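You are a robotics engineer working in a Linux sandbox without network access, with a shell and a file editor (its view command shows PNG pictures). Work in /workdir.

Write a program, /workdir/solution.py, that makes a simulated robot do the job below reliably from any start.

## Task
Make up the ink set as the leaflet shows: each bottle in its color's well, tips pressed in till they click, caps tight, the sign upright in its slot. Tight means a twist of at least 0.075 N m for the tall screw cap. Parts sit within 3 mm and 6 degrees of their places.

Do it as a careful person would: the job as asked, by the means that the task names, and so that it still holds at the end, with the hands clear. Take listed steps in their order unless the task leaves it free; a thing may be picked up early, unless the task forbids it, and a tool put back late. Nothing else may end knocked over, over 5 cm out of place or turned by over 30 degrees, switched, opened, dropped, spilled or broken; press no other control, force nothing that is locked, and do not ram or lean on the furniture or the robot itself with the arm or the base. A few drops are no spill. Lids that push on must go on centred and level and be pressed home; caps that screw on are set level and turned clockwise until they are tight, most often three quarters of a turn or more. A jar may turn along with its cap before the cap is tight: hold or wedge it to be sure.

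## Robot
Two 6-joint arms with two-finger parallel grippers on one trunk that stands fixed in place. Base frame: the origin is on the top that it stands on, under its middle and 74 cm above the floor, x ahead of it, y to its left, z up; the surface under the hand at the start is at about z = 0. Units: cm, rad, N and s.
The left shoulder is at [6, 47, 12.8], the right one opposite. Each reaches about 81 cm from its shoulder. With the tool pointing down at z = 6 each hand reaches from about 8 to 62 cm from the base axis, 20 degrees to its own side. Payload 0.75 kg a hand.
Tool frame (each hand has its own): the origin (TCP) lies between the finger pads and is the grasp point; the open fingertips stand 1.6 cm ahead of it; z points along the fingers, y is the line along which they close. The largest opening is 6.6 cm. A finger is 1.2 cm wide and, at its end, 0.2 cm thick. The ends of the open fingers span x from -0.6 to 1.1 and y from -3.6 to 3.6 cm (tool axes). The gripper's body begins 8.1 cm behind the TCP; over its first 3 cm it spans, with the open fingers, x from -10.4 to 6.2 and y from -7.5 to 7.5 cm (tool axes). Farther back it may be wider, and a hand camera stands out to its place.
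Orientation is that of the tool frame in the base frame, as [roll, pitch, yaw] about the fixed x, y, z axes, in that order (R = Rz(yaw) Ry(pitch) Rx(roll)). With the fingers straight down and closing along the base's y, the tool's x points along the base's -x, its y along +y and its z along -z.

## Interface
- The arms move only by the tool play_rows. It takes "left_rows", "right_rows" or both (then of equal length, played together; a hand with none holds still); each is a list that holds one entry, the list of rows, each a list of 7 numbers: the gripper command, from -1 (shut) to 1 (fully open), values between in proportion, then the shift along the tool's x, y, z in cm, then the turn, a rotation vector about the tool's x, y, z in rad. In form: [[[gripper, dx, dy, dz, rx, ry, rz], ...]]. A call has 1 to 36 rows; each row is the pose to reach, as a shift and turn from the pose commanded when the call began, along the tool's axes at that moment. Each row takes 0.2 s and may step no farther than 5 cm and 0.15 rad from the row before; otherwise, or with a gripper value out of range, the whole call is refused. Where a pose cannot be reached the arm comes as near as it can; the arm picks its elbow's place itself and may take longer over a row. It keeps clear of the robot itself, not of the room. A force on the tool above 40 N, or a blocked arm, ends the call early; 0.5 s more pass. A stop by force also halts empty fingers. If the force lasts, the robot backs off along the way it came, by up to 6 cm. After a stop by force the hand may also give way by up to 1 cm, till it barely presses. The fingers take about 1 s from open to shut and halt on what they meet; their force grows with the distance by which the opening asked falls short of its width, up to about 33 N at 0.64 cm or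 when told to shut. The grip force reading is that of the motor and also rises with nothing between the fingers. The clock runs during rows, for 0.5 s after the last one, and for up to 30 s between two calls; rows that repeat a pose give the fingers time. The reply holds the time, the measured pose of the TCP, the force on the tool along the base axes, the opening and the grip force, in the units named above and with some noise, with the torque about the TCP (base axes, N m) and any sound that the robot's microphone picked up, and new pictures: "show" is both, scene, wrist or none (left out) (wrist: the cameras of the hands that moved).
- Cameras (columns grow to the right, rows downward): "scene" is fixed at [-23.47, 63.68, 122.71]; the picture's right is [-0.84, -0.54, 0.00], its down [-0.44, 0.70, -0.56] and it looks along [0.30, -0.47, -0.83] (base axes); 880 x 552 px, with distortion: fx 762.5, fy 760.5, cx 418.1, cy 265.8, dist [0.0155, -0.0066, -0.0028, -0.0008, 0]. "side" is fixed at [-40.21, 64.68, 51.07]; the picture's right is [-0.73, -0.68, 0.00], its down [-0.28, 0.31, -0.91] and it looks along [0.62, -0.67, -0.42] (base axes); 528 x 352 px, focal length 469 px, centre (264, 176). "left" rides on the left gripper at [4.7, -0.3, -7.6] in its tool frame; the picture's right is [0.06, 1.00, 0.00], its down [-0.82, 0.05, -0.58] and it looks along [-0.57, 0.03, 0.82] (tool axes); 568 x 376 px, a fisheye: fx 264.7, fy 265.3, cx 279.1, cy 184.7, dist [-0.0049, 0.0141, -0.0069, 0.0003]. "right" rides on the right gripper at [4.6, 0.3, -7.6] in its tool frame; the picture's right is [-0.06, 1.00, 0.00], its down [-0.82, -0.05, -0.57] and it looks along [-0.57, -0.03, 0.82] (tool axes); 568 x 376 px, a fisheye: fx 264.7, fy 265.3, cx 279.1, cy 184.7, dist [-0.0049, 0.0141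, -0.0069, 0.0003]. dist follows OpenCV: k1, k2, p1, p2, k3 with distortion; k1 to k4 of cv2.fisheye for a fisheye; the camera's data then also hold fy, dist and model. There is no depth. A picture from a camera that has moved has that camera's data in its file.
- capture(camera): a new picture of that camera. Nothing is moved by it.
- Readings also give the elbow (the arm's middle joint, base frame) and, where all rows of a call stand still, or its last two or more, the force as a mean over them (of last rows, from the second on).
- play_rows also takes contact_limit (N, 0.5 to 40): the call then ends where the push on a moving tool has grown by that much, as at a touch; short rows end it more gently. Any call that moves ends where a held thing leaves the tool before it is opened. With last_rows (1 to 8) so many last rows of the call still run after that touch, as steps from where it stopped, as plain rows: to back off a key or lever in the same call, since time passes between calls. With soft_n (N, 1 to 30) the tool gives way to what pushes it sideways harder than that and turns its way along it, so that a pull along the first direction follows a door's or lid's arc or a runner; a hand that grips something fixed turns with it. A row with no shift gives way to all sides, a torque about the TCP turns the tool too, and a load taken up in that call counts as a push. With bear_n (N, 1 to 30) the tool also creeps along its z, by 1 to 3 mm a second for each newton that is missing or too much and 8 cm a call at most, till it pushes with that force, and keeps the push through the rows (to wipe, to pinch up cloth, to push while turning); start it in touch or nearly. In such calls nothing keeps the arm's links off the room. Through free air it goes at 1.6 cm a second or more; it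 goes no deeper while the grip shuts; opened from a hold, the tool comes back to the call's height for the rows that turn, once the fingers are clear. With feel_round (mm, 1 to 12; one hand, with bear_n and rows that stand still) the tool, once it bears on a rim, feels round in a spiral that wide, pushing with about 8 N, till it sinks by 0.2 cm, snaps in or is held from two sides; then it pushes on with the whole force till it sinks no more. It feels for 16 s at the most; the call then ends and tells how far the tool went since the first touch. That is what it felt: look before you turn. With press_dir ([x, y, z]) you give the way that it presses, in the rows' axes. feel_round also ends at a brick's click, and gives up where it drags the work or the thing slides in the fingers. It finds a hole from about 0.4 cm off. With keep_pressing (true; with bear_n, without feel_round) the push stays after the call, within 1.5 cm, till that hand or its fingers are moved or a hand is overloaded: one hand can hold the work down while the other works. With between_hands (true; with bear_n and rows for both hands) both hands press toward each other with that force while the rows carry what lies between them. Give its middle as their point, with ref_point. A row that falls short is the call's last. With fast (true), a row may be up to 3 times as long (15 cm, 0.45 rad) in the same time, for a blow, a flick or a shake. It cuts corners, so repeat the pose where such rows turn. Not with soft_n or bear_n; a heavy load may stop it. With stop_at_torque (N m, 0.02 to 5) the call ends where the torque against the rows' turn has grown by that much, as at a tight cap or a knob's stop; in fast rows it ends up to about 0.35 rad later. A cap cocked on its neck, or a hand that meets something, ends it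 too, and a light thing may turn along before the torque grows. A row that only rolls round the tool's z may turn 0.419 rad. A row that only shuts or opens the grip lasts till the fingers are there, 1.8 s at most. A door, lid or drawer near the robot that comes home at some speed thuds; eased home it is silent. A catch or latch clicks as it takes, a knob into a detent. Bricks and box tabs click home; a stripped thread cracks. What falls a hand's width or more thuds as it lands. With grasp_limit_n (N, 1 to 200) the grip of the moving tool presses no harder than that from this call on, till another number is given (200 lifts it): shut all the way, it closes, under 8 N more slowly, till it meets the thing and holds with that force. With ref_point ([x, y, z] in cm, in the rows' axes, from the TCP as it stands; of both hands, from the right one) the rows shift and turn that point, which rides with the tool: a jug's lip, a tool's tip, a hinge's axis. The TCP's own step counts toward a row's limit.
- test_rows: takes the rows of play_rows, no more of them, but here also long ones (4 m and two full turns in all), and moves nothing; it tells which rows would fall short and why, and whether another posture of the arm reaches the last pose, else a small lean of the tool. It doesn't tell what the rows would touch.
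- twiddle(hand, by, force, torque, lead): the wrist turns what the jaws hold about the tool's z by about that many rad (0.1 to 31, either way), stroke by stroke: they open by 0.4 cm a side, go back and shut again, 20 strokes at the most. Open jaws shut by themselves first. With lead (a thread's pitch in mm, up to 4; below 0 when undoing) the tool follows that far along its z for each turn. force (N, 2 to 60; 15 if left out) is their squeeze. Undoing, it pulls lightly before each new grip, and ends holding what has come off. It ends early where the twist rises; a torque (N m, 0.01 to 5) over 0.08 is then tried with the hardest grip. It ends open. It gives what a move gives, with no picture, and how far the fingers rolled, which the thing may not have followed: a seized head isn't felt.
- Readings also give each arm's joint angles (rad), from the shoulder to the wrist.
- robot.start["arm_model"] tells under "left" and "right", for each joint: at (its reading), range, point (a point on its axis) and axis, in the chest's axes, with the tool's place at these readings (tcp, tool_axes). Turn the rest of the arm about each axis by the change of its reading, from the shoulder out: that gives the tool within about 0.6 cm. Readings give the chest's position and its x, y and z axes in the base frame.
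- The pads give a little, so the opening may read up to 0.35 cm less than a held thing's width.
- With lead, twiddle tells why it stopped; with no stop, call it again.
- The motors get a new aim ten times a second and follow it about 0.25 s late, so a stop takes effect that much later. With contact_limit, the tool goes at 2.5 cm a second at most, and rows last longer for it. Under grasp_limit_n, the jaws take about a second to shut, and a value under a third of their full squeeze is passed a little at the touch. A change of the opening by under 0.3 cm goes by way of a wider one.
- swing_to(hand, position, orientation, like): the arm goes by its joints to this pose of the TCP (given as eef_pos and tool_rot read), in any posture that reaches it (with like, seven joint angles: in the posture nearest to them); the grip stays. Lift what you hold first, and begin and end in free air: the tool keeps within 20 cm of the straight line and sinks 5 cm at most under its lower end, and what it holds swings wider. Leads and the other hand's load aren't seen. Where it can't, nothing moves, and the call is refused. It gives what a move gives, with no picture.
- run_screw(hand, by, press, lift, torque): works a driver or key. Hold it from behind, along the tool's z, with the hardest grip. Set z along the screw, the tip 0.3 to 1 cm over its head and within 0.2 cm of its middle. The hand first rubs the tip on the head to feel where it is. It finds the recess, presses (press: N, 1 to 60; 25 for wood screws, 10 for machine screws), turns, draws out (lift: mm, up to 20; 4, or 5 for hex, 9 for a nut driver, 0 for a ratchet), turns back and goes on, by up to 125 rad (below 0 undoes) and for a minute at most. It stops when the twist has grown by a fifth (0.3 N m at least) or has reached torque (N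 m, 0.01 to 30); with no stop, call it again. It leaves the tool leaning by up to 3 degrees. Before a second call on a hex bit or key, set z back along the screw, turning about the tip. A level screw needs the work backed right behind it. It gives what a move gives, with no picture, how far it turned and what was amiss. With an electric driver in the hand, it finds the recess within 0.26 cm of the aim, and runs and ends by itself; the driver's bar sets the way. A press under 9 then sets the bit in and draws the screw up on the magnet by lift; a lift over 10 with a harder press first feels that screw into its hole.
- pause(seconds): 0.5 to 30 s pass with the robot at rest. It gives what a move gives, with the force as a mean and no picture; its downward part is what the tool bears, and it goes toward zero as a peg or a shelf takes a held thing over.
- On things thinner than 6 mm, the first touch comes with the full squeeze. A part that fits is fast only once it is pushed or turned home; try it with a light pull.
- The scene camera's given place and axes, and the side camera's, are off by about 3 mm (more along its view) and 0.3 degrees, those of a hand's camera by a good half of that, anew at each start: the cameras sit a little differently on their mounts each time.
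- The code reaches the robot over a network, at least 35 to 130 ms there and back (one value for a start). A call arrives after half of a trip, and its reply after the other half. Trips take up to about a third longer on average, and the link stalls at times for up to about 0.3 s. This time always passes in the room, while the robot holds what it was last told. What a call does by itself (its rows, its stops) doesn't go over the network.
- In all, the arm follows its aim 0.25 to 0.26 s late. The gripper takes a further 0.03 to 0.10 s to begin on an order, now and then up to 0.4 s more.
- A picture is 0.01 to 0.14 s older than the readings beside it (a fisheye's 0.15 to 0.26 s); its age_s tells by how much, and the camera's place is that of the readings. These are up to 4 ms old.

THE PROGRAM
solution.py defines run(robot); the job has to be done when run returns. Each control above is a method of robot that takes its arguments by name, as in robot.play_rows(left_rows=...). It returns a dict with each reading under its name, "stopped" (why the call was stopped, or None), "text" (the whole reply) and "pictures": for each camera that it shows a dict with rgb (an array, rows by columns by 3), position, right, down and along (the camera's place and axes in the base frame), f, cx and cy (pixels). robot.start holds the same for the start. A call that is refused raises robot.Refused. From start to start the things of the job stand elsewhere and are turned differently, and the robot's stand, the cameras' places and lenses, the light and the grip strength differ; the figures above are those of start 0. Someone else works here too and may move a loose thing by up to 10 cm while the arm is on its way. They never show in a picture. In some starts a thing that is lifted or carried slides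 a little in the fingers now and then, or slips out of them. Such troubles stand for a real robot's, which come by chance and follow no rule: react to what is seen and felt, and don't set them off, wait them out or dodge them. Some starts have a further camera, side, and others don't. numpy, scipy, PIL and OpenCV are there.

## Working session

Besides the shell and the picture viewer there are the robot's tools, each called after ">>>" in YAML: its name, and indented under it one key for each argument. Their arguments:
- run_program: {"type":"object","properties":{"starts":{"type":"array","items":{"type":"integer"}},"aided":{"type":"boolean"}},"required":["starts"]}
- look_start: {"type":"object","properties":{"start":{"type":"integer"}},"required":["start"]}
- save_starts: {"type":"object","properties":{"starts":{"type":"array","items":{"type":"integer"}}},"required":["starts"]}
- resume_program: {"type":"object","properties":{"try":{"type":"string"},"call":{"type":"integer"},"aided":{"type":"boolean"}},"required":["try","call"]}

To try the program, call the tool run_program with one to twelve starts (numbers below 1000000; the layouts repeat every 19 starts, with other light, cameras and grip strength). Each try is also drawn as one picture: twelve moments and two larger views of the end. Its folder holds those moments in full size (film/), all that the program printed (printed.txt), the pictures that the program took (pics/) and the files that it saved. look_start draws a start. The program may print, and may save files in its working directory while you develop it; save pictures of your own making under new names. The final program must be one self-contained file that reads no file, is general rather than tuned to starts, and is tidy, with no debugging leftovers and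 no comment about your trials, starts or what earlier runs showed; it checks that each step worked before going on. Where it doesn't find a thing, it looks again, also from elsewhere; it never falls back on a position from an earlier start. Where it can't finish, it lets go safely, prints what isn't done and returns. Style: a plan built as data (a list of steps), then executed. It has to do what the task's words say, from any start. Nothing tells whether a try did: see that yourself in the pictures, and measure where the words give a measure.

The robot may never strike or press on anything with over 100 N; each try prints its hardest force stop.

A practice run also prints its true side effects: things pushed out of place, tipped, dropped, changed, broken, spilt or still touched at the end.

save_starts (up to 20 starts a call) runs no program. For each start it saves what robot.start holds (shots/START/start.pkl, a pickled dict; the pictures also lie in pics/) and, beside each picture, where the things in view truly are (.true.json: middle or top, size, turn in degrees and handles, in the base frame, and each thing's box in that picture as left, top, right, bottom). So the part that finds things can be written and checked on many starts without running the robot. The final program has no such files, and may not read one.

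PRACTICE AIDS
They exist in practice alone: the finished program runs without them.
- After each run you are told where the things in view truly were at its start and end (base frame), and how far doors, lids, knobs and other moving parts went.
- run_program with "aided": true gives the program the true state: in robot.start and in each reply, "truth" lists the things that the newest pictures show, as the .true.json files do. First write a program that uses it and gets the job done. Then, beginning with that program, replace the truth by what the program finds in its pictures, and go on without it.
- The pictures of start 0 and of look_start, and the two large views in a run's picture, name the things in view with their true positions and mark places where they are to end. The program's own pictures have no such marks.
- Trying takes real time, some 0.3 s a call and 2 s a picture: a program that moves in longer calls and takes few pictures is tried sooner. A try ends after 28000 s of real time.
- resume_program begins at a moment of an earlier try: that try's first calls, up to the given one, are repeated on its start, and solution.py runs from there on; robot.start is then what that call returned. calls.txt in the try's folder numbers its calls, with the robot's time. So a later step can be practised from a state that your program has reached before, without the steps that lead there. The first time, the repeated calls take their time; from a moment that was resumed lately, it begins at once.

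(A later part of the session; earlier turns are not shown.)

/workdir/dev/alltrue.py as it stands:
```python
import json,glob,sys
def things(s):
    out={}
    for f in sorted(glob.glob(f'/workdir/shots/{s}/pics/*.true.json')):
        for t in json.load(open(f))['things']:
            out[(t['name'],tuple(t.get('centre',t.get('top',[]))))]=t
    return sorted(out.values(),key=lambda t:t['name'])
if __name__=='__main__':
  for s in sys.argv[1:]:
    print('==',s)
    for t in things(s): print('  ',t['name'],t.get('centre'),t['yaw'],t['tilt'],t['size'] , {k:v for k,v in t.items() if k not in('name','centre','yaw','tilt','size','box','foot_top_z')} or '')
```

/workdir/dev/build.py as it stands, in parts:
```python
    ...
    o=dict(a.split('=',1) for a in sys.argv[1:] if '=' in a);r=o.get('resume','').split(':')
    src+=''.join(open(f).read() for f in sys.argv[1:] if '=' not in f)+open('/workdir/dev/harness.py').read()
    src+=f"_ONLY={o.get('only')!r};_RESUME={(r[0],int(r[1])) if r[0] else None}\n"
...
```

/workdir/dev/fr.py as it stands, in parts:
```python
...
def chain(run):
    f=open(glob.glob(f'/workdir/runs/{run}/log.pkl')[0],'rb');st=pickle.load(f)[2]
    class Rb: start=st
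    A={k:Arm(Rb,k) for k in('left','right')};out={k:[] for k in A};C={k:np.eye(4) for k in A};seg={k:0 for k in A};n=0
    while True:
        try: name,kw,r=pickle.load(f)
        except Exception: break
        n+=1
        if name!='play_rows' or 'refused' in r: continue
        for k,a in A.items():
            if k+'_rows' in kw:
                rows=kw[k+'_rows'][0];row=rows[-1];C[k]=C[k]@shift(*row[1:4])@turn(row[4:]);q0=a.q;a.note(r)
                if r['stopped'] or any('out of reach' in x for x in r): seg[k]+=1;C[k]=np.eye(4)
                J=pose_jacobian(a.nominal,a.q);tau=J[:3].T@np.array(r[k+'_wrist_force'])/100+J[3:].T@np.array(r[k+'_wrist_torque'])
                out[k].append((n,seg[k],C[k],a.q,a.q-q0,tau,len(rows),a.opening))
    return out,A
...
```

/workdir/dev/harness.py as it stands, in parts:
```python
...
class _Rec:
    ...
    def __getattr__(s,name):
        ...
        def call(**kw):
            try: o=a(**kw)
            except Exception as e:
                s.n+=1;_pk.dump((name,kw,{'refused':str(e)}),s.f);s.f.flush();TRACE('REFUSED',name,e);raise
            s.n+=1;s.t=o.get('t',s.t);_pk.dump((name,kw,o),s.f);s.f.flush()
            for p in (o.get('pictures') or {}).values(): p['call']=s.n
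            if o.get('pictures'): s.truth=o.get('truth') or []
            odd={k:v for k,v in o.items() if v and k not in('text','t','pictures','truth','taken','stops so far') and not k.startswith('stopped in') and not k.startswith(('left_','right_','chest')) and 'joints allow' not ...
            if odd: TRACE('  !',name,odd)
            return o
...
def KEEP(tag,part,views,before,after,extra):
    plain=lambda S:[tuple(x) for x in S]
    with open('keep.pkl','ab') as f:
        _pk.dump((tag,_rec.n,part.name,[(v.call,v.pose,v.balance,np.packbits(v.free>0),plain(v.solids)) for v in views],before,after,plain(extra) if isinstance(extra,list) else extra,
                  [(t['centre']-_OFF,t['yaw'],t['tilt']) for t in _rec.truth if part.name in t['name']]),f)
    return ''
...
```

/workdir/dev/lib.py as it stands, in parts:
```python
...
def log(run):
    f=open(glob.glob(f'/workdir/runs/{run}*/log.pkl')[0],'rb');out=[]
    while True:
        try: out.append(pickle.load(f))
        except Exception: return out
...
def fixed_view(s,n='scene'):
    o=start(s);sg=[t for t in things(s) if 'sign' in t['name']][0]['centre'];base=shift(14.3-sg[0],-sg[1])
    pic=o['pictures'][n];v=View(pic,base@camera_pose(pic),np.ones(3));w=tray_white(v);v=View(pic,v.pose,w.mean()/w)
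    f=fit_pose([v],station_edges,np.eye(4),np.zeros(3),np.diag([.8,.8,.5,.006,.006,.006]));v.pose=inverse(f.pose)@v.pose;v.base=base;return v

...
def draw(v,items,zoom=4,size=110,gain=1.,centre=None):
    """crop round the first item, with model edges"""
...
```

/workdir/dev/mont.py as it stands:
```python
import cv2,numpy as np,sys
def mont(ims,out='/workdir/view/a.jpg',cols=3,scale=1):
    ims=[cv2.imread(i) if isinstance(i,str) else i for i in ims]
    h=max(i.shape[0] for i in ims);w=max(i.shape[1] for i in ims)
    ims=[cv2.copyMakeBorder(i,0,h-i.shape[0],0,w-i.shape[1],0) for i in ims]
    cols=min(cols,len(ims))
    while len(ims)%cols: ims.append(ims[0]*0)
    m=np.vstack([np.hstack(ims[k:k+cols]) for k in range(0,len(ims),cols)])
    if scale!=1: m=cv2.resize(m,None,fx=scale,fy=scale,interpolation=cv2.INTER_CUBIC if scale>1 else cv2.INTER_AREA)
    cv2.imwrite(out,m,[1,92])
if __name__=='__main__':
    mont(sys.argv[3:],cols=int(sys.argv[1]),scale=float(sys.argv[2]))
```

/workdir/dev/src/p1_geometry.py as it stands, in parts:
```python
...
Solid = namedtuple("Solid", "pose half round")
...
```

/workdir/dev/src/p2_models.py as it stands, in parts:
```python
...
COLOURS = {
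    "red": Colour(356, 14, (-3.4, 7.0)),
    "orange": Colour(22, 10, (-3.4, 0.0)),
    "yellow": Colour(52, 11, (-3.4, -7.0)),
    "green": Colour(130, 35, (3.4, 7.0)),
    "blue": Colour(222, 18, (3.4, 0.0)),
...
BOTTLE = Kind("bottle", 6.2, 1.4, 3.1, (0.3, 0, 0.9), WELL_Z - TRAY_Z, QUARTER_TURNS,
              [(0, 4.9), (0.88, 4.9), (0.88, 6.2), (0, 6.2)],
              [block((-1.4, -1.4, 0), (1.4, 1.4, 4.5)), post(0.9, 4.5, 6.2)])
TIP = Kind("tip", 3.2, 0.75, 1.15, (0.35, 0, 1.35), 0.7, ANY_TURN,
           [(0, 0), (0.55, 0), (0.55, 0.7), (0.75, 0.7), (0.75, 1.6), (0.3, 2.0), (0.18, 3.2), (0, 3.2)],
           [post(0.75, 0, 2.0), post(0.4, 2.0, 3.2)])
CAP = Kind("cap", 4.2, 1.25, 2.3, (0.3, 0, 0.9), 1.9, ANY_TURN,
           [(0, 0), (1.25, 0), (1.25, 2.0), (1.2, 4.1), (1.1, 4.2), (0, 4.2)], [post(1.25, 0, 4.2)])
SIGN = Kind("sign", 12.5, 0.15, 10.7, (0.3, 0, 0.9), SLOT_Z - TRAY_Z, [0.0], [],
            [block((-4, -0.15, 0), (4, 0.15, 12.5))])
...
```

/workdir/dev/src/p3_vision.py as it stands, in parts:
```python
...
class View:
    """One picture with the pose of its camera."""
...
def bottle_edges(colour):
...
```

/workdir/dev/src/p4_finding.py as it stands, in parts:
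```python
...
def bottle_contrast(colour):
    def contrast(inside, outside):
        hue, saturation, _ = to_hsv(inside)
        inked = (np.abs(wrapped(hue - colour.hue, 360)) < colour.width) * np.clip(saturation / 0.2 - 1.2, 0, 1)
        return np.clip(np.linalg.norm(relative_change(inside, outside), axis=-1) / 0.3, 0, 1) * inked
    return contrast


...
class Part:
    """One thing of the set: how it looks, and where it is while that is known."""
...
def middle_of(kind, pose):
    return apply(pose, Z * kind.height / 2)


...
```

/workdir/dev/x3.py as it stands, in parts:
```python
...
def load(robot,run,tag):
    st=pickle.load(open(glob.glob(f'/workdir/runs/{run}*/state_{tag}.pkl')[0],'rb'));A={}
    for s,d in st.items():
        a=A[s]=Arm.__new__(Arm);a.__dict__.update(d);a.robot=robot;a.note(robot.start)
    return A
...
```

```bash
cd /workdir/runs; grep  "STEP\|PICK\|LOWERED\|TROUBLE" 021_start0/trace.txt | cut -c1-150 | head -75
```

```text
[0 0s] STEP tray found cpu 1
[3 7s] STEP table surveyed cpu 1
[72 265s] TROUBLE the right arm was stopped on its way
[75 268s] STEP table surveyed cpu 113
[140 466s] TROUBLE the left hand has no clear way
[143 474s] STEP table surveyed cpu 170
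[177 550s] STEP green bottle in its well cpu 178
[177 550s] PICK green bottle left tilt 0 cost 0.84 [12.18 12.99  4.34] U -> [3.4  7.   3.22] U
[202 590s] LOWERED green bottle 0.01 [0. 0. 0.] [ 0.59 -2.36  0.06 -0.51 -0.52  0.55]
[206 596s] STEP red bottle in its well cpu 179
[206 596s] PICK red bottle left tilt -97 cost 0.72 [-22.84  27.21   1.36] L -> [-10.19  17.81   2.6 ] L
[223 618s] LOWERED red bottle -0.18 [0. 0. 0.] [ 0.72 -2.01 -1.8  -0.45 -0.25 -0.26]
[226 622s] PICK red bottle left tilt -38 cost 2.53 [-8.  20.   2.6] L -> [-3.4   7.    3.22] U
[245 648s] LOWERED red bottle 0.01 [0. 0. 0.] [ 2.83 -0.5   0.1  -0.25 -0.2   0.05]
[249 652s] STEP blue bottle in its well cpu 181
[249 652s] PICK blue bottle left tilt 0 cost 0.75 [ 2.67 34.77  3.12] U -> [3.4  0.   3.22] U
[270 679s] LOWERED blue bottle 0.06 [0. 0. 0.] [ 0.13 -1.41  0.62 -0.24 -0.3  -0.03]
[274 684s] STEP orange bottle in its well cpu 182
[274 684s] PICK orange bottle left tilt 0 cost 0.74 [ 2.77 17.02  4.32] U -> [-3.4   0.    3.22] U
[300 715s] LOWERED orange bottle -0.03 [0. 0. 0.] [-0.02 -2.46 -0.3  -1.06  0.01  0.14]
[304 720s] STEP purple bottle in its well cpu 183
[304 720s] PICK purple bottle right tilt 0 cost 0.76 [-10.69   5.62   4.31] U -> [ 3.4  -7.    3.22] U
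[330 758s] LOWERED purple bottle 0.04 [0. 0. 0.] [ 0.56  1.79  0.36  0.18 -0.26  0.02]
[334 762s] STEP yellow bottle in its well cpu 184
[334 762s] PICK yellow bottle left tilt 7 cost 1.06 [-14.61  12.29   4.29] U -> [-3.4  -7.    3.22] U
[360 797s] LOWERED yellow bottle -0.06 [0. 0. 0.] [ 0.01 -1.13 -0.62 -0.41  0.17  0.5 ]
[364 802s] STEP green tip clicked in cpu 185
[364 802s] PICK tip left tilt 0 cost 0.91 [-15.66   7.8    2.77] U -> [3.4  7.02 8.71] U
[380 823s] LOWERED tip 0.36 [0. 0. 0.] [ 0.66 -1.36  3.62 -0.39 -0.59  0.06]
[385 828s] STEP red tip clicked in cpu 186
[385 828s] PICK tip left tilt 0 cost 1.01 [-10.8   -7.5    2.82] U -> [-3.4   6.95  8.73] U
[402 852s] LOWERED tip 0.27 [0. 0. 0.] [ 0.8  -0.48  2.73 -0.67 -0.25 -0.16]
[407 857s] STEP blue tip clicked in cpu 187
[407 857s] PICK tip right tilt 7 cost 1.13 [-13.08 -13.92   2.79] U -> [3.41 0.01 8.71] U
[425 885s] LOWERED tip 0.41 [0. 0. 0.] [ 0.55  1.41  4.06  0.66 -0.34  0.06]
[429 890s] STEP orange tip clicked in cpu 188
[429 890s] PICK tip right tilt 0 cost 0.92 [  8.95 -26.86   2.83] U -> [-3.41  0.02  8.71] U
[446 912s] LOWERED tip -0.07 [0. 0. 0.] [ 0.9   0.73 -0.69  0.16 -0.16  0.11]
[449 915s] STEP purple tip clicked in cpu 189
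[449 915s] PICK tip right tilt 105 cost 0.75 [ 23.08 -30.52   0.77] L -> [ 23.13 -30.87   0.75] L
[464 939s] LOWERED tip 0.01 [0. 0. 0.] [ 0.62  0.07  0.06 -0.01  0.01  0.04]
[467 942s] PICK tip right tilt -38 cost 3.26 [ 22.   -32.     0.75] L -> [ 3.4  -6.99  8.72] U
[487 974s] LOWERED tip 0.38 [0. 0. 0.] [ 1.05  0.38  3.84  0.35 -0.46  0.03]
[496 983s] TROUBLE the tip has not clicked
[499 986s] STEP purple tip clicked in cpu 191
[517 1008s] TROUBLE the tip has not clicked
[519 1009s] STEP purple tip clicked in cpu 191
[531 1022s] STEP yellow tip clicked in cpu 191
[531 1022s] PICK tip right tilt 0 cost 0.92 [ 12.41 -34.23   1.63] U -> [-3.41 -6.98  8.71] U
[552 1048s] LOWERED tip 0.2 [0. 0. 0.] [ 1.11  1.29  1.98  0.15 -0.74  0.33]
[556 1052s] STEP green cap tight cpu 192
[556 1052s] PICK cap left tilt 0 cost 0.59 [-14.19   0.41   3.26] U -> [3.4  7.02 8.71] U
[578 1084s] LOWERED cap -0.06 [0. 0. 0.] [ 0.76 -1.31 -0.6  -0.13 -0.07 -0.27]
[593 1111s] TROUBLE row 1 steps farther than a row can; nothing moved
[596 1114s] STEP green cap tight cpu 193
[610 1143s] TROUBLE row 1 steps farther than a row can; nothing moved
[613 1146s] STEP green cap tight cpu 194
[641 1189s] TROUBLE the cap does not screw down
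[643 1191s] STEP green cap tight cpu 194
[658 1211s] TROUBLE the cap does not screw down
[660 1212s] STEP green cap tight cpu 195
[687 1249s] TROUBLE row 1 steps farther than a row can; nothing moved
[690 1252s] STEP red cap tight cpu 195
[690 1252s] PICK cap right tilt 15 cost 0.98 [ 14.31 -14.13   3.28] U -> [-3.4   6.95  8.73] U
[712 1285s] LOWERED cap 0.5 [0. 0. 0.] [ 1.12  2.42  5.    0.56 -0.44 -0.09]
[728 1299s] LOWERED cap -0.11 [0. 0. 0.] [ 2.01  1.15 -1.12  0.44 -0.15 -0.37]
[744 1330s] TROUBLE row 1 steps farther than a row can; nothing moved
[747 1334s] STEP red cap tight cpu 197
[760 1363s] TROUBLE row 1 steps farther than a row can; nothing moved
[763 1366s] STEP red cap tight cpu 197
[776 1393s] TROUBLE the cap does not screw down
[778 1395s] STEP red cap tight cpu 197
[804 1427s] TROUBLE the cap does not screw down
[806 1429s] STEP red cap tight cpu 198
[824 1450s] TROUBLE the cap does not screw down
```

```bash
cd /workdir/dev; cat >> lib.py <<'E'

def _all(f):
    f=open(f,'rb')
    while True:
        try: yield pickle.load(f)
        except Exception: return
@functools.lru_cache(3)
def pics(run):
    return {p['call']:p for n,kw,r in _all(f'/workdir/runs/{run}/log.pkl') for p in (r.get('pictures') or {}).values() if 'call' in p}
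def make_part(name):
    c=name.split()[0]
    if c in COLOURS: return Part(name,BOTTLE,bottle_edges(COLOURS[c]),bottle_contrast(COLOURS[c]),.3)
    return {'tip':Part(name,TIP,tip_edges,tip_contrast,.35),'cap':Part(name,CAP,cap_edges,cap_contrast,.6),'sign':Part(name,SIGN,sign_edges,cap_contrast,.4)}[name]
class K: pass
def kept(run,tag=None,name='',calls=None):
    for t,n,nm,vs,before,after,extra,truth in _all(f'/workdir/runs/{run}/keep.pkl'):
        if (tag and t!=tag) or name not in nm or (calls and n not in calls): continue
        k=K();k.run,k.tag,k.n,k.part,k.before,k.after=run,t,n,make_part(nm),before,after;k.views=[]
        k.extra=[Solid(*x) for x in extra] if isinstance(extra,list) else extra
        for call,pose,bal,free,sol in vs:
            v=View(pics(run)[call],pose,bal,[Solid(*x) for x in sol]);v.free=np.unpackbits(free)[:v.free.size].reshape(v.free.shape).astype(np.float32);v.call=call;k.views.append(v)
        m=middle_of(k.part.kind,after);k.truths=truth;k.truth=min(truth,key=lambda t:np.linalg.norm(t[0]-m),default=None)
        if k.truth and np.linalg.norm(k.truth[0]-m)>3: k.truth=None
        yield k
def label(im,t): cv2.putText(im,str(t),(4,14),0,.5,(0,255,255),1);return im
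def raw(run,*calls): return [label(np.ascontiguousarray(pics(run)[c]['rgb'][...,::-1]),c) for c in calls]
ERROR=KEEP=lambda *a:''
E
cat > t2.py <<'E'
from lib import *
ims=[]
for run,calls in (('021_start8',(49,73,130,153,214,276,752,984,1065,1496)),('021_start0',(215,235,478,1760,1783))):
    for k in kept(run,'inhand',calls=calls):
        ims.append(label(draw(k.views[0],[(k.part.edges,k.before)],2 if k.part.kind is not TIP else 3,165 if k.part.kind is not TIP else 110,1.6 if k.part.kind is not CAP else 3),k.n))
mont(ims,cols=5)
E
python t2.py
```

```text
Traceback (most recent call last):
  File "/workdir/dev/t2.py", line 4, in <module>
    for k in kept(run,'inhand',calls=calls):
             ~~~~^^^^^^^^^^^^^^^^^^^^^^^^^^
  File "/workdir/dev/lib.py", line 100, in kept
    v=View(pics(run)[call],pose,bal,[Solid(*x) for x in sol]);v.free=np.unpackbits(free)[:v.free.size].reshape(v.free.shape).astype(np.float32);v.call=call;k.views.append(v)
           ~~~~~~~~~^^^^^^
KeyError: 49
```

View /workdir/view/a.jpg

```text
The path /workdir/view/a.jpg does not exist. Please provide a valid path.
```

```bash
cd /workdir/dev; python - <<'E'
def sub(f,a,b):
    s=open(f).read();assert a in s,(f,a);open(f,'w').write(s.replace(a,b))
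sub('lib.py',"{p['call']:p for n,kw,r in _all(f'/workdir/runs/{run}/log.pkl') for p in (r.get('pictures') or {}).values() if 'call' in p}","{p.get('call',i):p for i,(n,kw,r) in enumerate(_all(f'/workdir/runs/{run}/log.pkl')) for p in (r.get('pictures') or {}).values()}")
sub('harness.py',"""s.t=o.get('t',s.t);_pk.dump((name,kw,o),s.f);s.f.flush()
            for p in (o.get('pictures') or {}).values(): p['call']=s.n
""","""s.t=o.get('t',s.t);o['wall']=_time.time()
            for p in (o.get('pictures') or {}).values(): p['call']=s.n
            _pk.dump((name,kw,o),s.f);s.f.flush()
""")
sub('harness.py',"('text','t',","('text','t','wall',")
E
python t2.py
```

```text
(no output)
```

View /workdir/view/a.jpg

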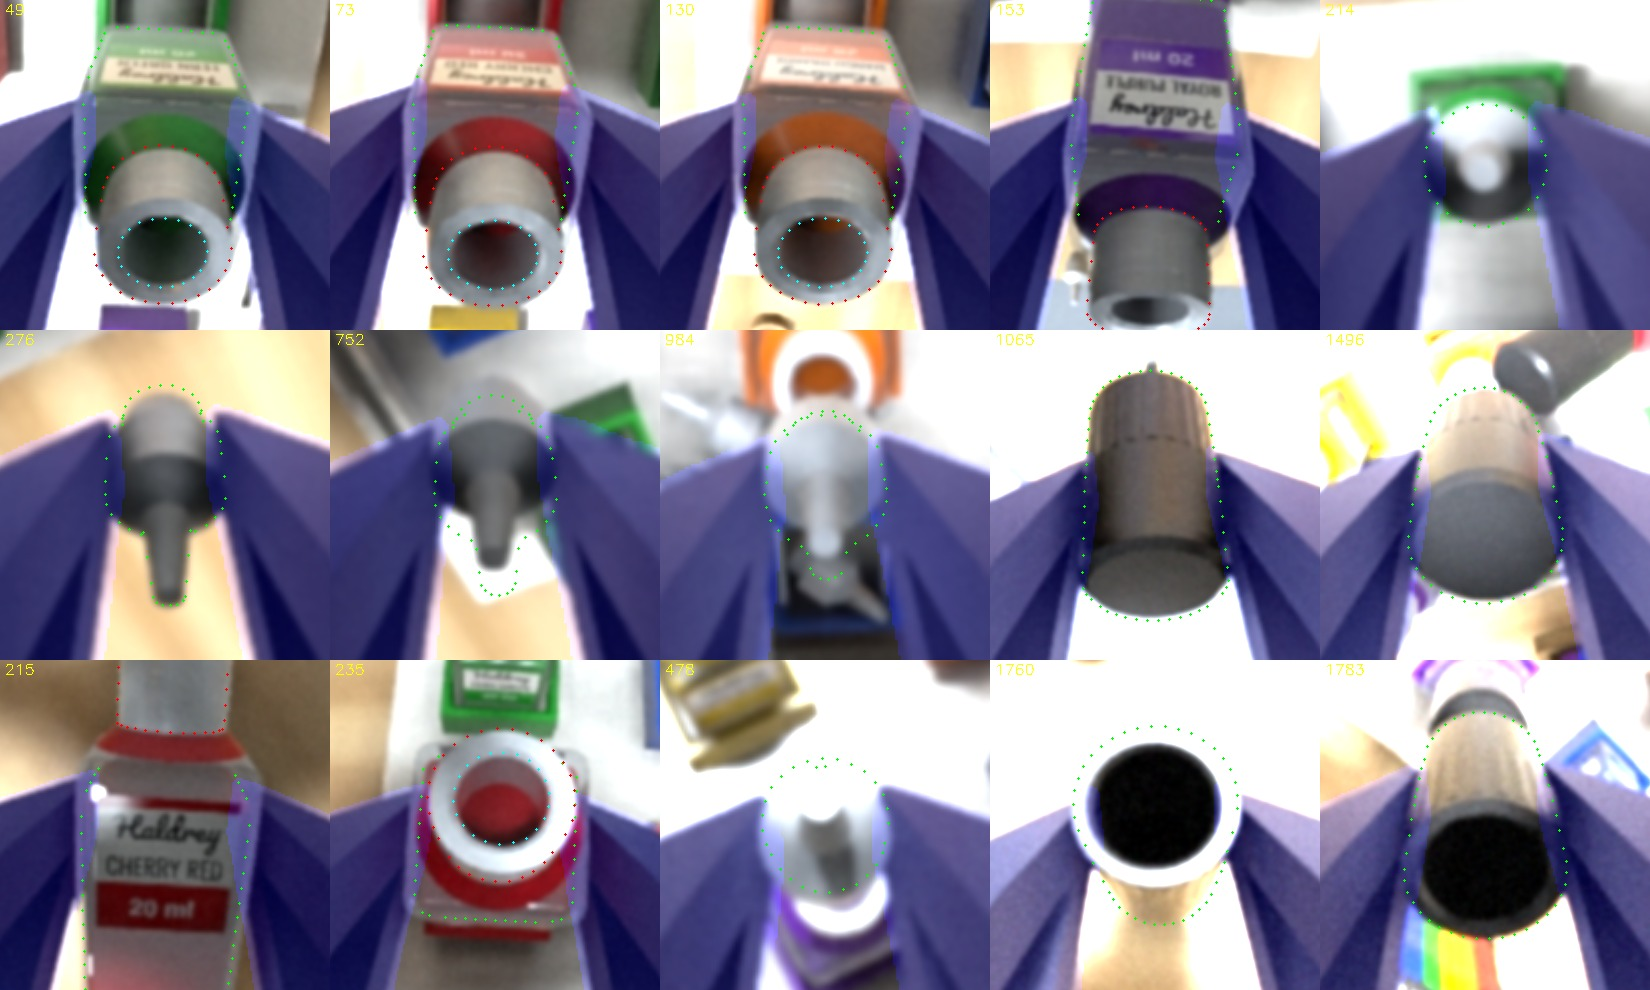

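```bash
cd /workdir/runs; cat > /workdir/dev/tr <<'E'
#!/bin/bash
# tr run from to [exclude regex]
awk -F'[[ ]' -v a=$2 -v b=$3 '$2>=a && $2<=b' /workdir/runs/$1/trace.txt | grep -Ev "${4:-follow|settle| view }" | sed -E 's/ +/ /g; s/\[ /[/g; s/ \]/]/g' | cut -c1-${W:-170}
E
chmod +x /workdir/dev/tr; cd /workdir/dev; ./tr 021_start8 741 754; ./tr 021_start8 972 986; ./tr 021_start0 578 660; ./tr 021_start0 480 531
```

```text
[741 871s] STEP blue tip clicked in cpu 65
[741 871s] PICK tip right tilt 7 cost 1.44 [1. -23.86 2.78] U -> [3.38 0.05 8.7] U
[741 871s] travel right 0 0 1.9 [0.74 0.13 1.9 -0.18 1.07 1.14]
[743 873s] confirm tip 0.51 0.51 17 [2.85 -0.84 0.04 0. 0. -0.] err[2.9 -1.4 -0.1] tilt 0/0 
[745 876s] confirm tip 0.35 0.18 20 [0.01 -0.18 0.01 0. 0. 0.] err[2.9 -1.6 -0.1] tilt 0/0 
[749 880s] closed tip 1.36
[749 880s] slip [-0.45 0.97 -1.09 -0.45 -0.31 -0.38]
[750 882s] travel right 0 0 1.1 [0.98 0.78 0.63 -0.02 1.62 -0.24]
[752 886s] inhand tip 10 0.33 [-1.17 0. -0.33 -0. -0.66 0.] err[1.2 3.6 -0.3] tilt 0/1 err[1.6 4.4 0.1] tilt 0/1 
[754 888s] inhand tip 9 0.28 [-0.4 0. -0.04 -0. -0.17 -0.] err[1.1 4.1 -0.2] tilt 0/1 err[1.2 4.4 -0.1] tilt 0/1 
[972 1438s] ! play_rows {'hardest press of base, trunk or arm so far': '74 N'}
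[972 1438s] sighting tip [-0.83 -2.78 3.94] L 0.77 0.32 58 err[0.7 -0.8 -0.6] tilt 90/90
[972 1438s] sighting tip [-16.17 -29.54 0.75] L 0.59 0.19 32 err[26.3 -10.4 -8.5] tilt 90/0
[972 1438s] search ['tip'] [8. 38. 1.] 0
[972 1438s] travel left 0 0 1.9 [-0.03 -0.21 2.32 0.49 0.73 -1.21]
[973 1444s] ! play_rows {'hardest press of base, trunk or arm so far': '74 N'}
[974 1445s] ! play_rows {'hardest press of base, trunk or arm so far': '74 N'}
[974 1445s] PICK tip right tilt 0 cost 1.08 [-18.73 -28.55 1.6] U -> [-3.36 0.05 8.71] U
[974 1445s] travel left 0 0 1.9 [0.1 -0.45 1.9 0. 1.6 0.]
[975 1448s] ! play_rows {'hardest press of base, trunk or arm so far': '74 N'}
[975 1448s] travel right 0 0 1.9 [1.11 -0.33 2.45 -0.05 1.04 -0.51]
[976 1451s] ! play_rows {'hardest press of base, trunk or arm so far': '74 N'}
[977 1452s] ! play_rows {'hardest press of base, trunk or arm so far': '74 N'}
[977 1452s] confirm tip 0.17 0.17 16 [-0.79 2.36 0.02 0. 0. 0.] err[-0.1 1.8 -0.] tilt 0/0 
[978 1454s] ! play_rows {'hardest press of base, trunk or arm so far': '74 N'}
[979 1454s] ! play_rows {'hardest press of base, trunk or arm so far': '74 N'}
[979 1454s] confirm tip 0.27 0.33 20 [0.12 0.25 0.07 0. 0. 0.] err[0.1 2.1 0.] tilt 0/0 
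[980 1456s] ! play_rows {'hardest press of base, trunk or arm so far': '74 N'}
[981 1457s] ! play_rows {'hardest press of base, trunk or arm so far': '74 N'}
[981 1457s] closed tip 1.34
[981 1457s] slip [0.41 -0.3 0.32 -0.12 -0.25 -0.03]
[982 1458s] ! play_rows {'hardest press of base, trunk or arm so far': '74 N'}
[982 1458s] travel right 0 0 1.9 [1.09 0.71 0.75 -0.04 1.7 1.03]
[983 1462s] ! play_rows {'hardest press of base, trunk or arm so far': '74 N'}
[984 1463s] ! play_rows {'hardest press of base, trunk or arm so far': '74 N'}
[984 1463s] inhand tip 26 0.84 [2.3 -0. 0.77 0. -0.19 0.] err[2.9 0.4 1.] tilt 0/0 err[0.5 0.4 0.3] tilt 0/0 
[985 1464s] ! play_rows {'hardest press of base, trunk or arm so far': '74 N'}
[986 1465s] ! play_rows {'hardest press of base, trunk or arm so far': '74 N'}
[986 1465s] inhand tip 28 0.88 [0.18 -0. -0.32 -0. 0.05 0.] err[0.6 -0.3 -0.3] tilt 1/1 err[0.4 -0.4 0.] tilt 1/1 
[578 1084s] ! play_rows {'hardest press of base, trunk or arm so far': '103 N'}
[578 1084s] sink 2.8 2.31 [3.59 6.61] [4.1, -6.2, 16.4] 2.38
[578 1084s] LOWERED cap -0.06 [0. 0. 0.] [0.76 -1.31 -0.6 -0.13 -0.07 -0.27]
[579 1084s] ! play_rows {'hardest press of base, trunk or arm so far': '103 N'}
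[580 1086s] ! play_rows {'hardest press of base, trunk or arm so far': '103 N'}
[581 1087s] ! play_rows {'hardest press of base, trunk or arm so far': '103 N'}
[581 1087s] above left 0.0 [0.96 0.47 1.27 0.02 1.43 0.01]
[581 1087s] travel left 0 0 1.9 [0.96 0.45 1.14 0.02 1.58 2.61]
[582 1092s] ! play_rows {'hardest press of base, trunk or arm so far': '103 N'}
[583 1093s] ! play_rows {'hardest press of base, trunk or arm so far': '103 N'}
[583 1093s] confirm cap 0.63 0.63 16 [-0.18 0.01 0.07 0. 0. 0.] err[-0.2 0.2 0.1] tilt 0/0 
[584 1095s] ! play_rows {'hardest press of base, trunk or arm so far': '103 N'}
[585 1096s] ! play_rows {'hardest press of base, trunk or arm so far': '103 N'}
[585 1096s] confirm cap 0.74 0.78 20 [-0.15 -0.15 0.08 0. 0. 0.] err[-0.3 0. 0.2] tilt 0/0 
[586 1097s] ! play_rows {'hardest press of base, trunk or arm so far': '103 N'}
[587 1098s] ! play_rows {'hardest press of base, trunk or arm so far': '103 N'}
[587 1098s] closed cap 2.29
[588 1099s] ! play_rows {'hardest press of base, trunk or arm so far': '103 N'}
[589 1104s] ! play_rows {'hardest press of base, trunk or arm so far': '103 N'}
[589 1104s] twist True 2.866 0.013 [-0.04, 0.06, 0.05] [-1.0, 2.3, 3.2] [3.42 6.97 11.57] 2.29
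[590 1108s] ! play_rows {'hardest press of base, trunk or arm so far': '103 N'}
[590 1108s] twist True 5.152 0.007 [-0.06, -0.18, 0.01] [-2.8, 4.0, 0.5] [3.41 6.98 11.51] 2.29
[590 1108s] TWISTED False 5.15 [3.41 6.98 11.51]
[591 1109s] ! play_rows {'hardest press of base, trunk or arm so far': '103 N'}
[592 1111s] ! play_rows {'hardest press of base, trunk or arm so far': '103 N'}
[593 1111s] REFUSED play_rows row 1 steps farther than a row can; nothing moved
[593 1111s] TROUBLE row 1 steps farther than a row can; nothing moved
[594 1112s] ! play_rows {'hardest press of base, trunk or arm so far': '103 N'}
[595 1113s] ! play_rows {'hardest press of base, trunk or arm so far': '103 N'}
[596 1114s] ! play_rows {'hardest press of base, trunk or arm so far': '103 N'}
[596 1114s] STEP green cap tight cpu 193
[596 1114s] above left 0.0 [0.97 0.47 1.27 0.02 1.43 0.01]
[596 1114s] travel left 0 0 1.7 [0.96 0.45 1.14 0.02 1.58 2.61]
[597 1122s] ! play_rows {'hardest press of base, trunk or arm so far': '103 N'}
[598 1123s] ! play_rows {'hardest press of base, trunk or arm so far': '103 N'}
[599 1124s] ! play_rows {'hardest press of base, trunk or arm so far': '103 N'}
[599 1124s] confirm cap 0.6 0.6 16 [-0. -1.31 -0.02 0. 0. 0.] err[-0.3 -1.3 2.2] tilt 0/0 
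[600 1126s] ! play_rows {'hardest press of base, trunk or arm so far': '103 N'}
[601 1126s] ! play_rows {'hardest press of base, trunk or arm so far': '103 N'}
[601 1126s] confirm cap 0.7 0.71 20 [0.09 -0.73 0.07 0. 0. 0.] err[-0.3 -2. 2.3] tilt 0/0 
[602 1128s] ! play_rows {'hardest press of base, trunk or arm so far': '103 N'}
[603 1129s] ! play_rows {'hardest press of base, trunk or arm so far': '103 N'}
[604 1130s] ! play_rows {'hardest press of base, trunk or arm so far': '103 N'}
[604 1130s] closed cap 2.28
[605 1131s] ! play_rows {'hardest press of base, trunk or arm so far': '103 N'}
[606 1136s] ! play_rows {'hardest press of base, trunk or arm so far': '103 N'}
[606 1136s] twist True 2.874 0.009 [-0.11, 0.07, 0.04] [-5.9, 10.1, 6.1] [3.45 6.91 11.62] 2.28
[607 1140s] ! play_rows {'hardest press of base, trunk or arm so far': '103 N'}
[607 1140s] twist True 5.154 0.009 [0.19, 0.03, 0.02] [-2.9, 6.5, 4.2] [3.45 6.88 11.47] 2.28
[607 1140s] TWISTED False 5.15 [3.45 6.88 11.47]
[608 1141s] ! play_rows {'hardest press of base, trunk or arm so far': '103 N'}
[609 1143s] ! play_rows {'hardest press of base, trunk or arm so far': '103 N'}
[610 1143s] REFUSED play_rows row 1 steps farther than a row can; nothing moved
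[610 1143s] TROUBLE row 1 steps farther than a row can; nothing moved
[611 1144s] ! play_rows {'hardest press of base, trunk or arm so far': '103 N'}
[612 1146s] ! play_rows {'hardest press of base, trunk or arm so far': '103 N'}
[613 1146s] ! play_rows {'hardest press of base, trunk or arm so far': '103 N'}
[613 1146s] STEP green cap tight cpu 194
[613 1146s] above left 0.0 [0.97 0.47 1.26 0.02 1.44 0.01]
[613 1146s] travel left 0 0 1.8 [0.97 0.46 1.13 0.02 1.59 2.61]
[614 1154s] ! play_rows {'hardest press of base, trunk or arm so far': '103 N'}
[615 1156s] ! play_rows {'hardest press of base, trunk or arm so far': '103 N'}
[616 1156s] ! play_rows {'hardest press of base, trunk or arm so far': '103 N'}
[616 1156s] confirm cap 0.54 0.54 16 [0.17 -0.58 -0.06 0. 0. 0.] err[-0.1 -2.6 4.2] tilt 0/0 
[617 1158s] ! play_rows {'hardest press of base, trunk or arm so far': '103 N'}
[618 1159s] ! play_rows {'hardest press of base, trunk or arm so far': '103 N'}
[618 1159s] confirm cap 0.56 0.53 20 [-0.2 -0.19 -0.12 0. 0. 0.] err[-0.3 -2.8 4.1] tilt 0/0 
[619 1160s] ! play_rows {'hardest press of base, trunk or arm so far': '103 N'}
[620 1161s] ! play_rows {'hardest press of base, trunk or arm so far': '103 N'}
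[621 1162s] ! play_rows {'hardest press of base, trunk or arm so far': '103 N'}
[622 1163s] ! play_rows {'hardest press of base, trunk or arm so far': '103 N'}
[623 1164s] ! play_rows {'hardest press of base, trunk or arm so far': '103 N'}
[624 1165s] ! play_rows {'hardest press of base, trunk or arm so far': '103 N'}
[625 1166s] ! play_rows {'hardest press of base, trunk or arm so far': '103 N'}
[625 1166s] closed cap 2.31
[626 1167s] ! play_rows {'hardest press of base, trunk or arm so far': '103 N'}
[627 1173s] ! play_rows {'stopped': 'stopped in row 20 (left hand): the torque grew by the amount asked; the commanded pose is now the measured one', 'hardest press of ba
[627 1173s] twist False 2.308 0.0 [-0.09, -0.12, -0.03] [-0.3, -1.2, 2.4] [3.44 6.87 11.84] 2.29
[628 1174s] ! play_rows {'hardest press of base, trunk or arm so far': '103 N'}
[628 1174s] proof 0.023 [-0.07, -0.11, 0.12] 2.29
[629 1175s] ! play_rows {'stopped': 'stopped in row 3 (left hand): the torque grew by the amount asked; the commanded pose is now the measured one', 'hardest press of bas
[629 1175s] twist False 2.456 0.0 [0.17, 0.14, -0.19] [3.2, -2.2, 2.7] [3.46 6.9 11.86] 2.28
[630 1176s] ! play_rows {'hardest press of base, trunk or arm so far': '103 N'}
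[630 1176s] proof 0.021 [0.14, 0.12, 0.02] 2.28
[631 1178s] ! play_rows {'stopped': 'stopped in row 3 (left hand): the torque grew by the amount asked; the commanded pose is now the measured one', 'hardest press of bas
[631 1178s] twist False 2.553 0.0 [0.22, 0.08, -0.03] [0.3, -1.2, 0.3] [3.44 6.93 11.85] 2.29
[632 1179s] ! play_rows {'hardest press of base, trunk or arm so far': '103 N'}
[632 1179s] proof 0.028 [0.08, 0.09, 0.04] 2.29
[633 1180s] ! play_rows {'stopped': 'stopped in row 3 (left hand): the torque grew by the amount asked; the commanded pose is now the measured one', 'hardest press of bas
[633 1180s] twist False 2.628 0.0 [0.18, 0.07, -0.16] [0.8, -2.8, 5.3] [3.44 6.95 11.84] 2.29
[634 1181s] ! play_rows {'hardest press of base, trunk or arm so far': '103 N'}
[634 1181s] proof 0.024 [0.18, 0.12, 0.05] 2.29
[635 1182s] ! play_rows {'stopped': 'stopped in row 3 (left hand): the torque grew by the amount asked; the commanded pose is now the measured one', 'hardest press of bas
[635 1182s] twist False 2.706 0.0 [0.14, 0.07, -0.1] [2.2, -1.5, 4.4] [3.43 7.05 11.86] 2.23
[636 1183s] ! play_rows {'hardest press of base, trunk or arm so far': '103 N'}
[636 1183s] proof 0.021 [0.15, 0.11, 0.01] 2.23
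[637 1184s] ! play_rows {'stopped': 'stopped in row 3 (left hand): the torque grew by the amount asked; the commanded pose is now the measured one', 'hardest press of bas
[637 1184s] twist False 2.8 0.0 [0.2, 0.09, -0.18] [2.6, -2.7, 6.0] [3.43 7.1 11.89] 2.17
[638 1185s] ! play_rows {'hardest press of base, trunk or arm so far': '103 N'}
[638 1185s] proof 0.015 [0.04, -0.01, 0.03] 2.17
[638 1185s] TWISTED True 2.82 [3.44 7.1 11.91]
[639 1186s] ! play_rows {'hardest press of base, trunk or arm so far': '103 N'}
[640 1188s] ! play_rows {'hardest press of base, trunk or arm so far': '103 N'}
[641 1189s] ! play_rows {'hardest press of base, trunk or arm so far': '103 N'}
[641 1189s] TROUBLE the cap does not screw down
[642 1190s] ! play_rows {'hardest press of base, trunk or arm so far': '103 N'}
[643 1191s] ! play_rows {'hardest press of base, trunk or arm so far': '103 N'}
[643 1191s] STEP green cap tight cpu 194
[643 1191s] above left 0.0 [0.97 0.48 1.26 0.02 1.44 0.01]
[643 1191s] travel left 0 0 1.8 [0.97 0.46 1.12 0.02 1.59 2.61]
[644 1196s] ! play_rows {'hardest press of base, trunk or arm so far': '103 N'}
[645 1197s] ! play_rows {'hardest press of base, trunk or arm so far': '103 N'}
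[645 1197s] confirm cap 0.52 0.52 16 [0.44 -0.2 -0.06 0. 0. 0.] err[-0.8 -2. 5.] tilt 0/0 
[646 1198s] ! play_rows {'hardest press of base, trunk or arm so far': '103 N'}
[647 1199s] ! play_rows {'hardest press of base, trunk or arm so far': '103 N'}
[647 1199s] confirm cap 0.46 0.38 20 [-0.25 0.06 -0.08 0. 0. 0.] err[-1.1 -1.9 4.9] tilt 0/0 
[648 1200s] ! play_rows {'hardest press of base, trunk or arm so far': '103 N'}
[649 1201s] ! play_rows {'hardest press of base, trunk or arm so far': '103 N'}
[650 1202s] ! play_rows {'hardest press of base, trunk or arm so far': '103 N'}
[651 1203s] ! play_rows {'hardest press of base, trunk or arm so far': '103 N'}
[652 1204s] ! play_rows {'hardest press of base, trunk or arm so far': '103 N'}
[652 1204s] closed cap 2.31
[653 1205s] ! play_rows {'hardest press of base, trunk or arm so far': '103 N'}
[654 1206s] ! play_rows {'stopped': 'stopped in row 3 (left hand): the torque grew by the amount asked; the commanded pose is now the measured one', 'hardest press of bas
[654 1206s] twist False 0.13 0.0 [0.18, 0.14, -0.16] [2.0, -3.6, 2.9] [3.36 6.61 11.68] 2.29
[655 1207s] ! play_rows {'hardest press of base, trunk or arm so far': '103 N'}
[655 1207s] proof 0.019 [-0.3, -0.19, 0.0] 2.29
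[655 1207s] TWISTED True 0.15 [3.34 6.63 11.69]
[656 1208s] ! play_rows {'hardest press of base, trunk or arm so far': '103 N'}
[657 1209s] ! play_rows {'hardest press of base, trunk or arm so far': '103 N'}
[658 1211s] ! play_rows {'hardest press of base, trunk or arm so far': '103 N'}
[658 1211s] TROUBLE the cap does not screw down
[659 1212s] ! play_rows {'hardest press of base, trunk or arm so far': '103 N'}
[660 1212s] ! play_rows {'hardest press of base, trunk or arm so far': '103 N'}
[660 1212s] STEP green cap tight cpu 195
[660 1212s] above left 0.0 [0.97 0.48 1.26 0.02 1.44 0.01]
[660 1212s] travel left 0 0 1.6 [0.97 0.46 1.12 0.02 1.59 2.61]
[480 967s] ! play_rows {'hardest press of base, trunk or arm so far': '103 N'}
[480 967s] inhand tip 14 0.64 [-0.26 -0. -0.59 0. -1.44 0.] err[-0.8 -0.3 -1.6] tilt 0/0 err[-0.6 -0.4 -1.3] tilt 2/0 
[481 968s] ! play_rows {'hardest press of base, trunk or arm so far': '103 N'}
[482 970s] ! play_rows {'hardest press of base, trunk or arm so far': '103 N'}
[483 970s] ! play_rows {'hardest press of base, trunk or arm so far': '103 N'}
[484 972s] ! play_rows {'hardest press of base, trunk or arm so far': '103 N'}
[485 972s] ! play_rows {'hardest press of base, trunk or arm so far': '103 N'}
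[485 972s] sink 0.35 0.21 [4.46 -7.4] [0.1, 0.2, 2.6] 1.35
[486 973s] ! play_rows {'hardest press of base, trunk or arm so far': '103 N'}
[486 973s] sink 0.7 0.4 [4.46 -7.4] [2.2, 2.4, 5.2] 1.35
[487 974s] ! play_rows {'hardest press of base, trunk or arm so far': '103 N'}
[487 974s] sink 1.05 0.55 [4.43 -7.36] [3.4, 2.7, 9.2] 1.35
[487 974s] LOWERED tip 0.38 [0. 0. 0.] [1.05 0.38 3.84 0.35 -0.46 0.03]
[488 975s] ! play_rows {'hardest press of base, trunk or arm so far': '103 N'}
[488 975s] press [1.38 0.17 2.14] [7.1, 7.5, 17.7] 1.36
[489 976s] ! play_rows {'hardest press of base, trunk or arm so far': '103 N'}
[489 976s] press [1.66 -0.42 2.02] [4.5, 7.3, 21.5] 1.36
[490 977s] ! play_rows {'hardest press of base, trunk or arm so far': '103 N'}
[490 977s] press [1.52 -0.99 1.96] [-2.9, 5.1, 25.1] 1.35
[491 978s] ! play_rows {'hardest press of base, trunk or arm so far': '103 N'}
[491 978s] press [1.82 -1.28 1.96] [-0.2, 10.7, 29.0] 1.35
[492 979s] ! play_rows {'hardest press of base, trunk or arm so far': '103 N'}
[492 979s] press [2.04 -1.47 1.94] [-3.8, 9.9, 33.6] 1.35
[493 980s] ! play_rows {'stopped': 'stopped in row 2 (right hand): the force on the tool passed its limit at 42 N (the readings are from after the stop); the commanded po
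[494 981s] ! play_rows {'hardest press of base, trunk or arm so far': '103 N'}
[495 982s] ! play_rows {'hardest press of base, trunk or arm so far': '103 N'}
[496 983s] ! play_rows {'hardest press of base, trunk or arm so far': '103 N'}
[496 983s] TROUBLE the tip has not clicked
[497 984s] ! play_rows {'hardest press of base, trunk or arm so far': '103 N'}
[498 985s] ! play_rows {'hardest press of base, trunk or arm so far': '103 N'}
[499 986s] ! play_rows {'hardest press of base, trunk or arm so far': '103 N'}
[499 986s] STEP purple tip clicked in cpu 191
[499 986s] above right 0.0 [0.98 0.51 1.22 -0.06 1.49 -0.03]
[499 986s] travel right 0 0 1.9 [0.98 0.5 1.07 -0.06 1.65 -0.03]
[500 990s] ! play_rows {'hardest press of base, trunk or arm so far': '103 N'}
[501 990s] ! play_rows {'hardest press of base, trunk or arm so far': '103 N'}
[501 990s] confirm tip 0.29 0.29 14 [-1.08 0.43 0.01 0. 0. 0.] err[-0.1 0.5 0.2] tilt 0/3 
[502 992s] ! play_rows {'hardest press of base, trunk or arm so far': '103 N'}
[503 993s] ! play_rows {'hardest press of base, trunk or arm so far': '103 N'}
[503 993s] confirm tip 0.43 0.49 16 [0.25 0.06 0.02 0. 0. 0.] err[0.2 0.6 0.2] tilt 0/3 
[504 994s] ! play_rows {'hardest press of base, trunk or arm so far': '103 N'}
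[505 995s] ! play_rows {'hardest press of base, trunk or arm so far': '103 N'}
[506 996s] ! play_rows {'hardest press of base, trunk or arm so far': '103 N'}
[507 997s] ! play_rows {'hardest press of base, trunk or arm so far': '103 N'}
[507 997s] closed tip 1.35
[508 998s] ! play_rows {'hardest press of base, trunk or arm so far': '103 N'}
[508 998s] press [4.19 6.19 8.84] [5.3, 8.2, -0.2] 1.35
[509 999s] ! play_rows {'hardest press of base, trunk or arm so far': '103 N'}
[509 999s] press [3.68 6.14 8.7] [7.4, 9.9, 3.8] 1.35
[510 1000s] ! play_rows {'hardest press of base, trunk or arm so far': '103 N'}
[510 1000s] press [3.54 6.12 8.86] [3.6, 4.6, 4.6] 1.35
[511 1001s] ! play_rows {'hardest press of base, trunk or arm so far': '103 N'}
[511 1001s] press [3.34 5.93 8.76] [6.1, 9.9, 9.1] 1.35
[512 1002s] ! play_rows {'hardest press of base, trunk or arm so far': '103 N'}
[512 1002s] press [3.25 5.61 8.7] [4.5, 6.8, 9.3] 1.35
[513 1003s] ! play_rows {'hardest press of base, trunk or arm so far': '103 N'}
[513 1003s] press [2.85 5.53 8.6] [6.5, 10.4, 12.9] 1.35
[514 1004s] ! play_rows {'hardest press of base, trunk or arm so far': '103 N'}
[514 1004s] press [2.76 5.25 8.19] [1.8, 0.9, 8.1] 1.33
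[515 1005s] ! play_rows {'hardest press of base, trunk or arm so far': '103 N'}
[516 1006s] ! play_rows {'hardest press of base, trunk or arm so far': '103 N'}
[517 1008s] ! play_rows {'hardest press of base, trunk or arm so far': '103 N'}
[517 1008s] TROUBLE the tip has not clicked
[518 1009s] ! play_rows {'hardest press of base, trunk or arm so far': '103 N'}
[519 1009s] ! play_rows {'hardest press of base, trunk or arm so far': '103 N'}
[519 1009s] STEP purple tip clicked in cpu 191
[519 1009s] above right 0.0 [0.98 0.51 1.22 -0.06 1.49 -0.03]
[519 1009s] travel right 0 0 1.9 [0.98 0.5 1.07 -0.06 1.65 -0.03]
[520 1010s] ! play_rows {'hardest press of base, trunk or arm so far': '103 N'}
[521 1011s] ! play_rows {'hardest press of base, trunk or arm so far': '103 N'}
[521 1011s] confirm tip 0.46 0.46 17 [-3.99 -3.63 0. 0. 0. 0.] err[-3. -3.5 0.2] tilt 0/1 
[522 1013s] ! play_rows {'hardest press of base, trunk or arm so far': '103 N'}
[523 1014s] ! play_rows {'hardest press of base, trunk or arm so far': '103 N'}
[523 1014s] confirm tip 0.36 0.45 16 [1.54 1.29 0.06 0. 0. 0.] err[-1.5 -2.3 0.3] tilt 0/1 
[524 1015s] ! play_rows {'hardest press of base, trunk or arm so far': '103 N'}
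[525 1016s] ! play_rows {'hardest press of base, trunk or arm so far': '103 N'}
[525 1016s] closed tip 1.35
[526 1017s] ! play_rows {'hardest press of base, trunk or arm so far': '103 N'}
[526 1017s] press [1.63 3.56 5.57] [-5.4, -7.8, 2.4] 1.35
[527 1018s] ! play_rows {'hardest press of base, trunk or arm so far': '103 N'}
[527 1018s] press [1.69 3.75 4.69] [-4.2, -4.7, 7.4] 1.35
[528 1019s] ! play_rows {'heard': 'snap', 'hardest press of base, trunk or arm so far': '103 N'}
[528 1019s] press [1.65 3.02 2.72] [-3.9, -7.1, 6.5] 1.35
[529 1020s] ! play_rows {'hardest press of base, trunk or arm so far': '103 N'}
[530 1021s] ! play_rows {'hardest press of base, trunk or arm so far': '103 N'}
[531 1022s] ! play_rows {'hardest press of base, trunk or arm so far': '103 N'}
[531 1022s] STEP yellow tip clicked in cpu 191
[531 1022s] PICK tip right tilt 0 cost 0.92 [12.41 -34.23 1.63] U -> [-3.41 -6.98 8.71] U
[531 1022s] travel right 0 0 1.9 [0.35 0.24 1.78 -0.06 1.19 -0.09]
```

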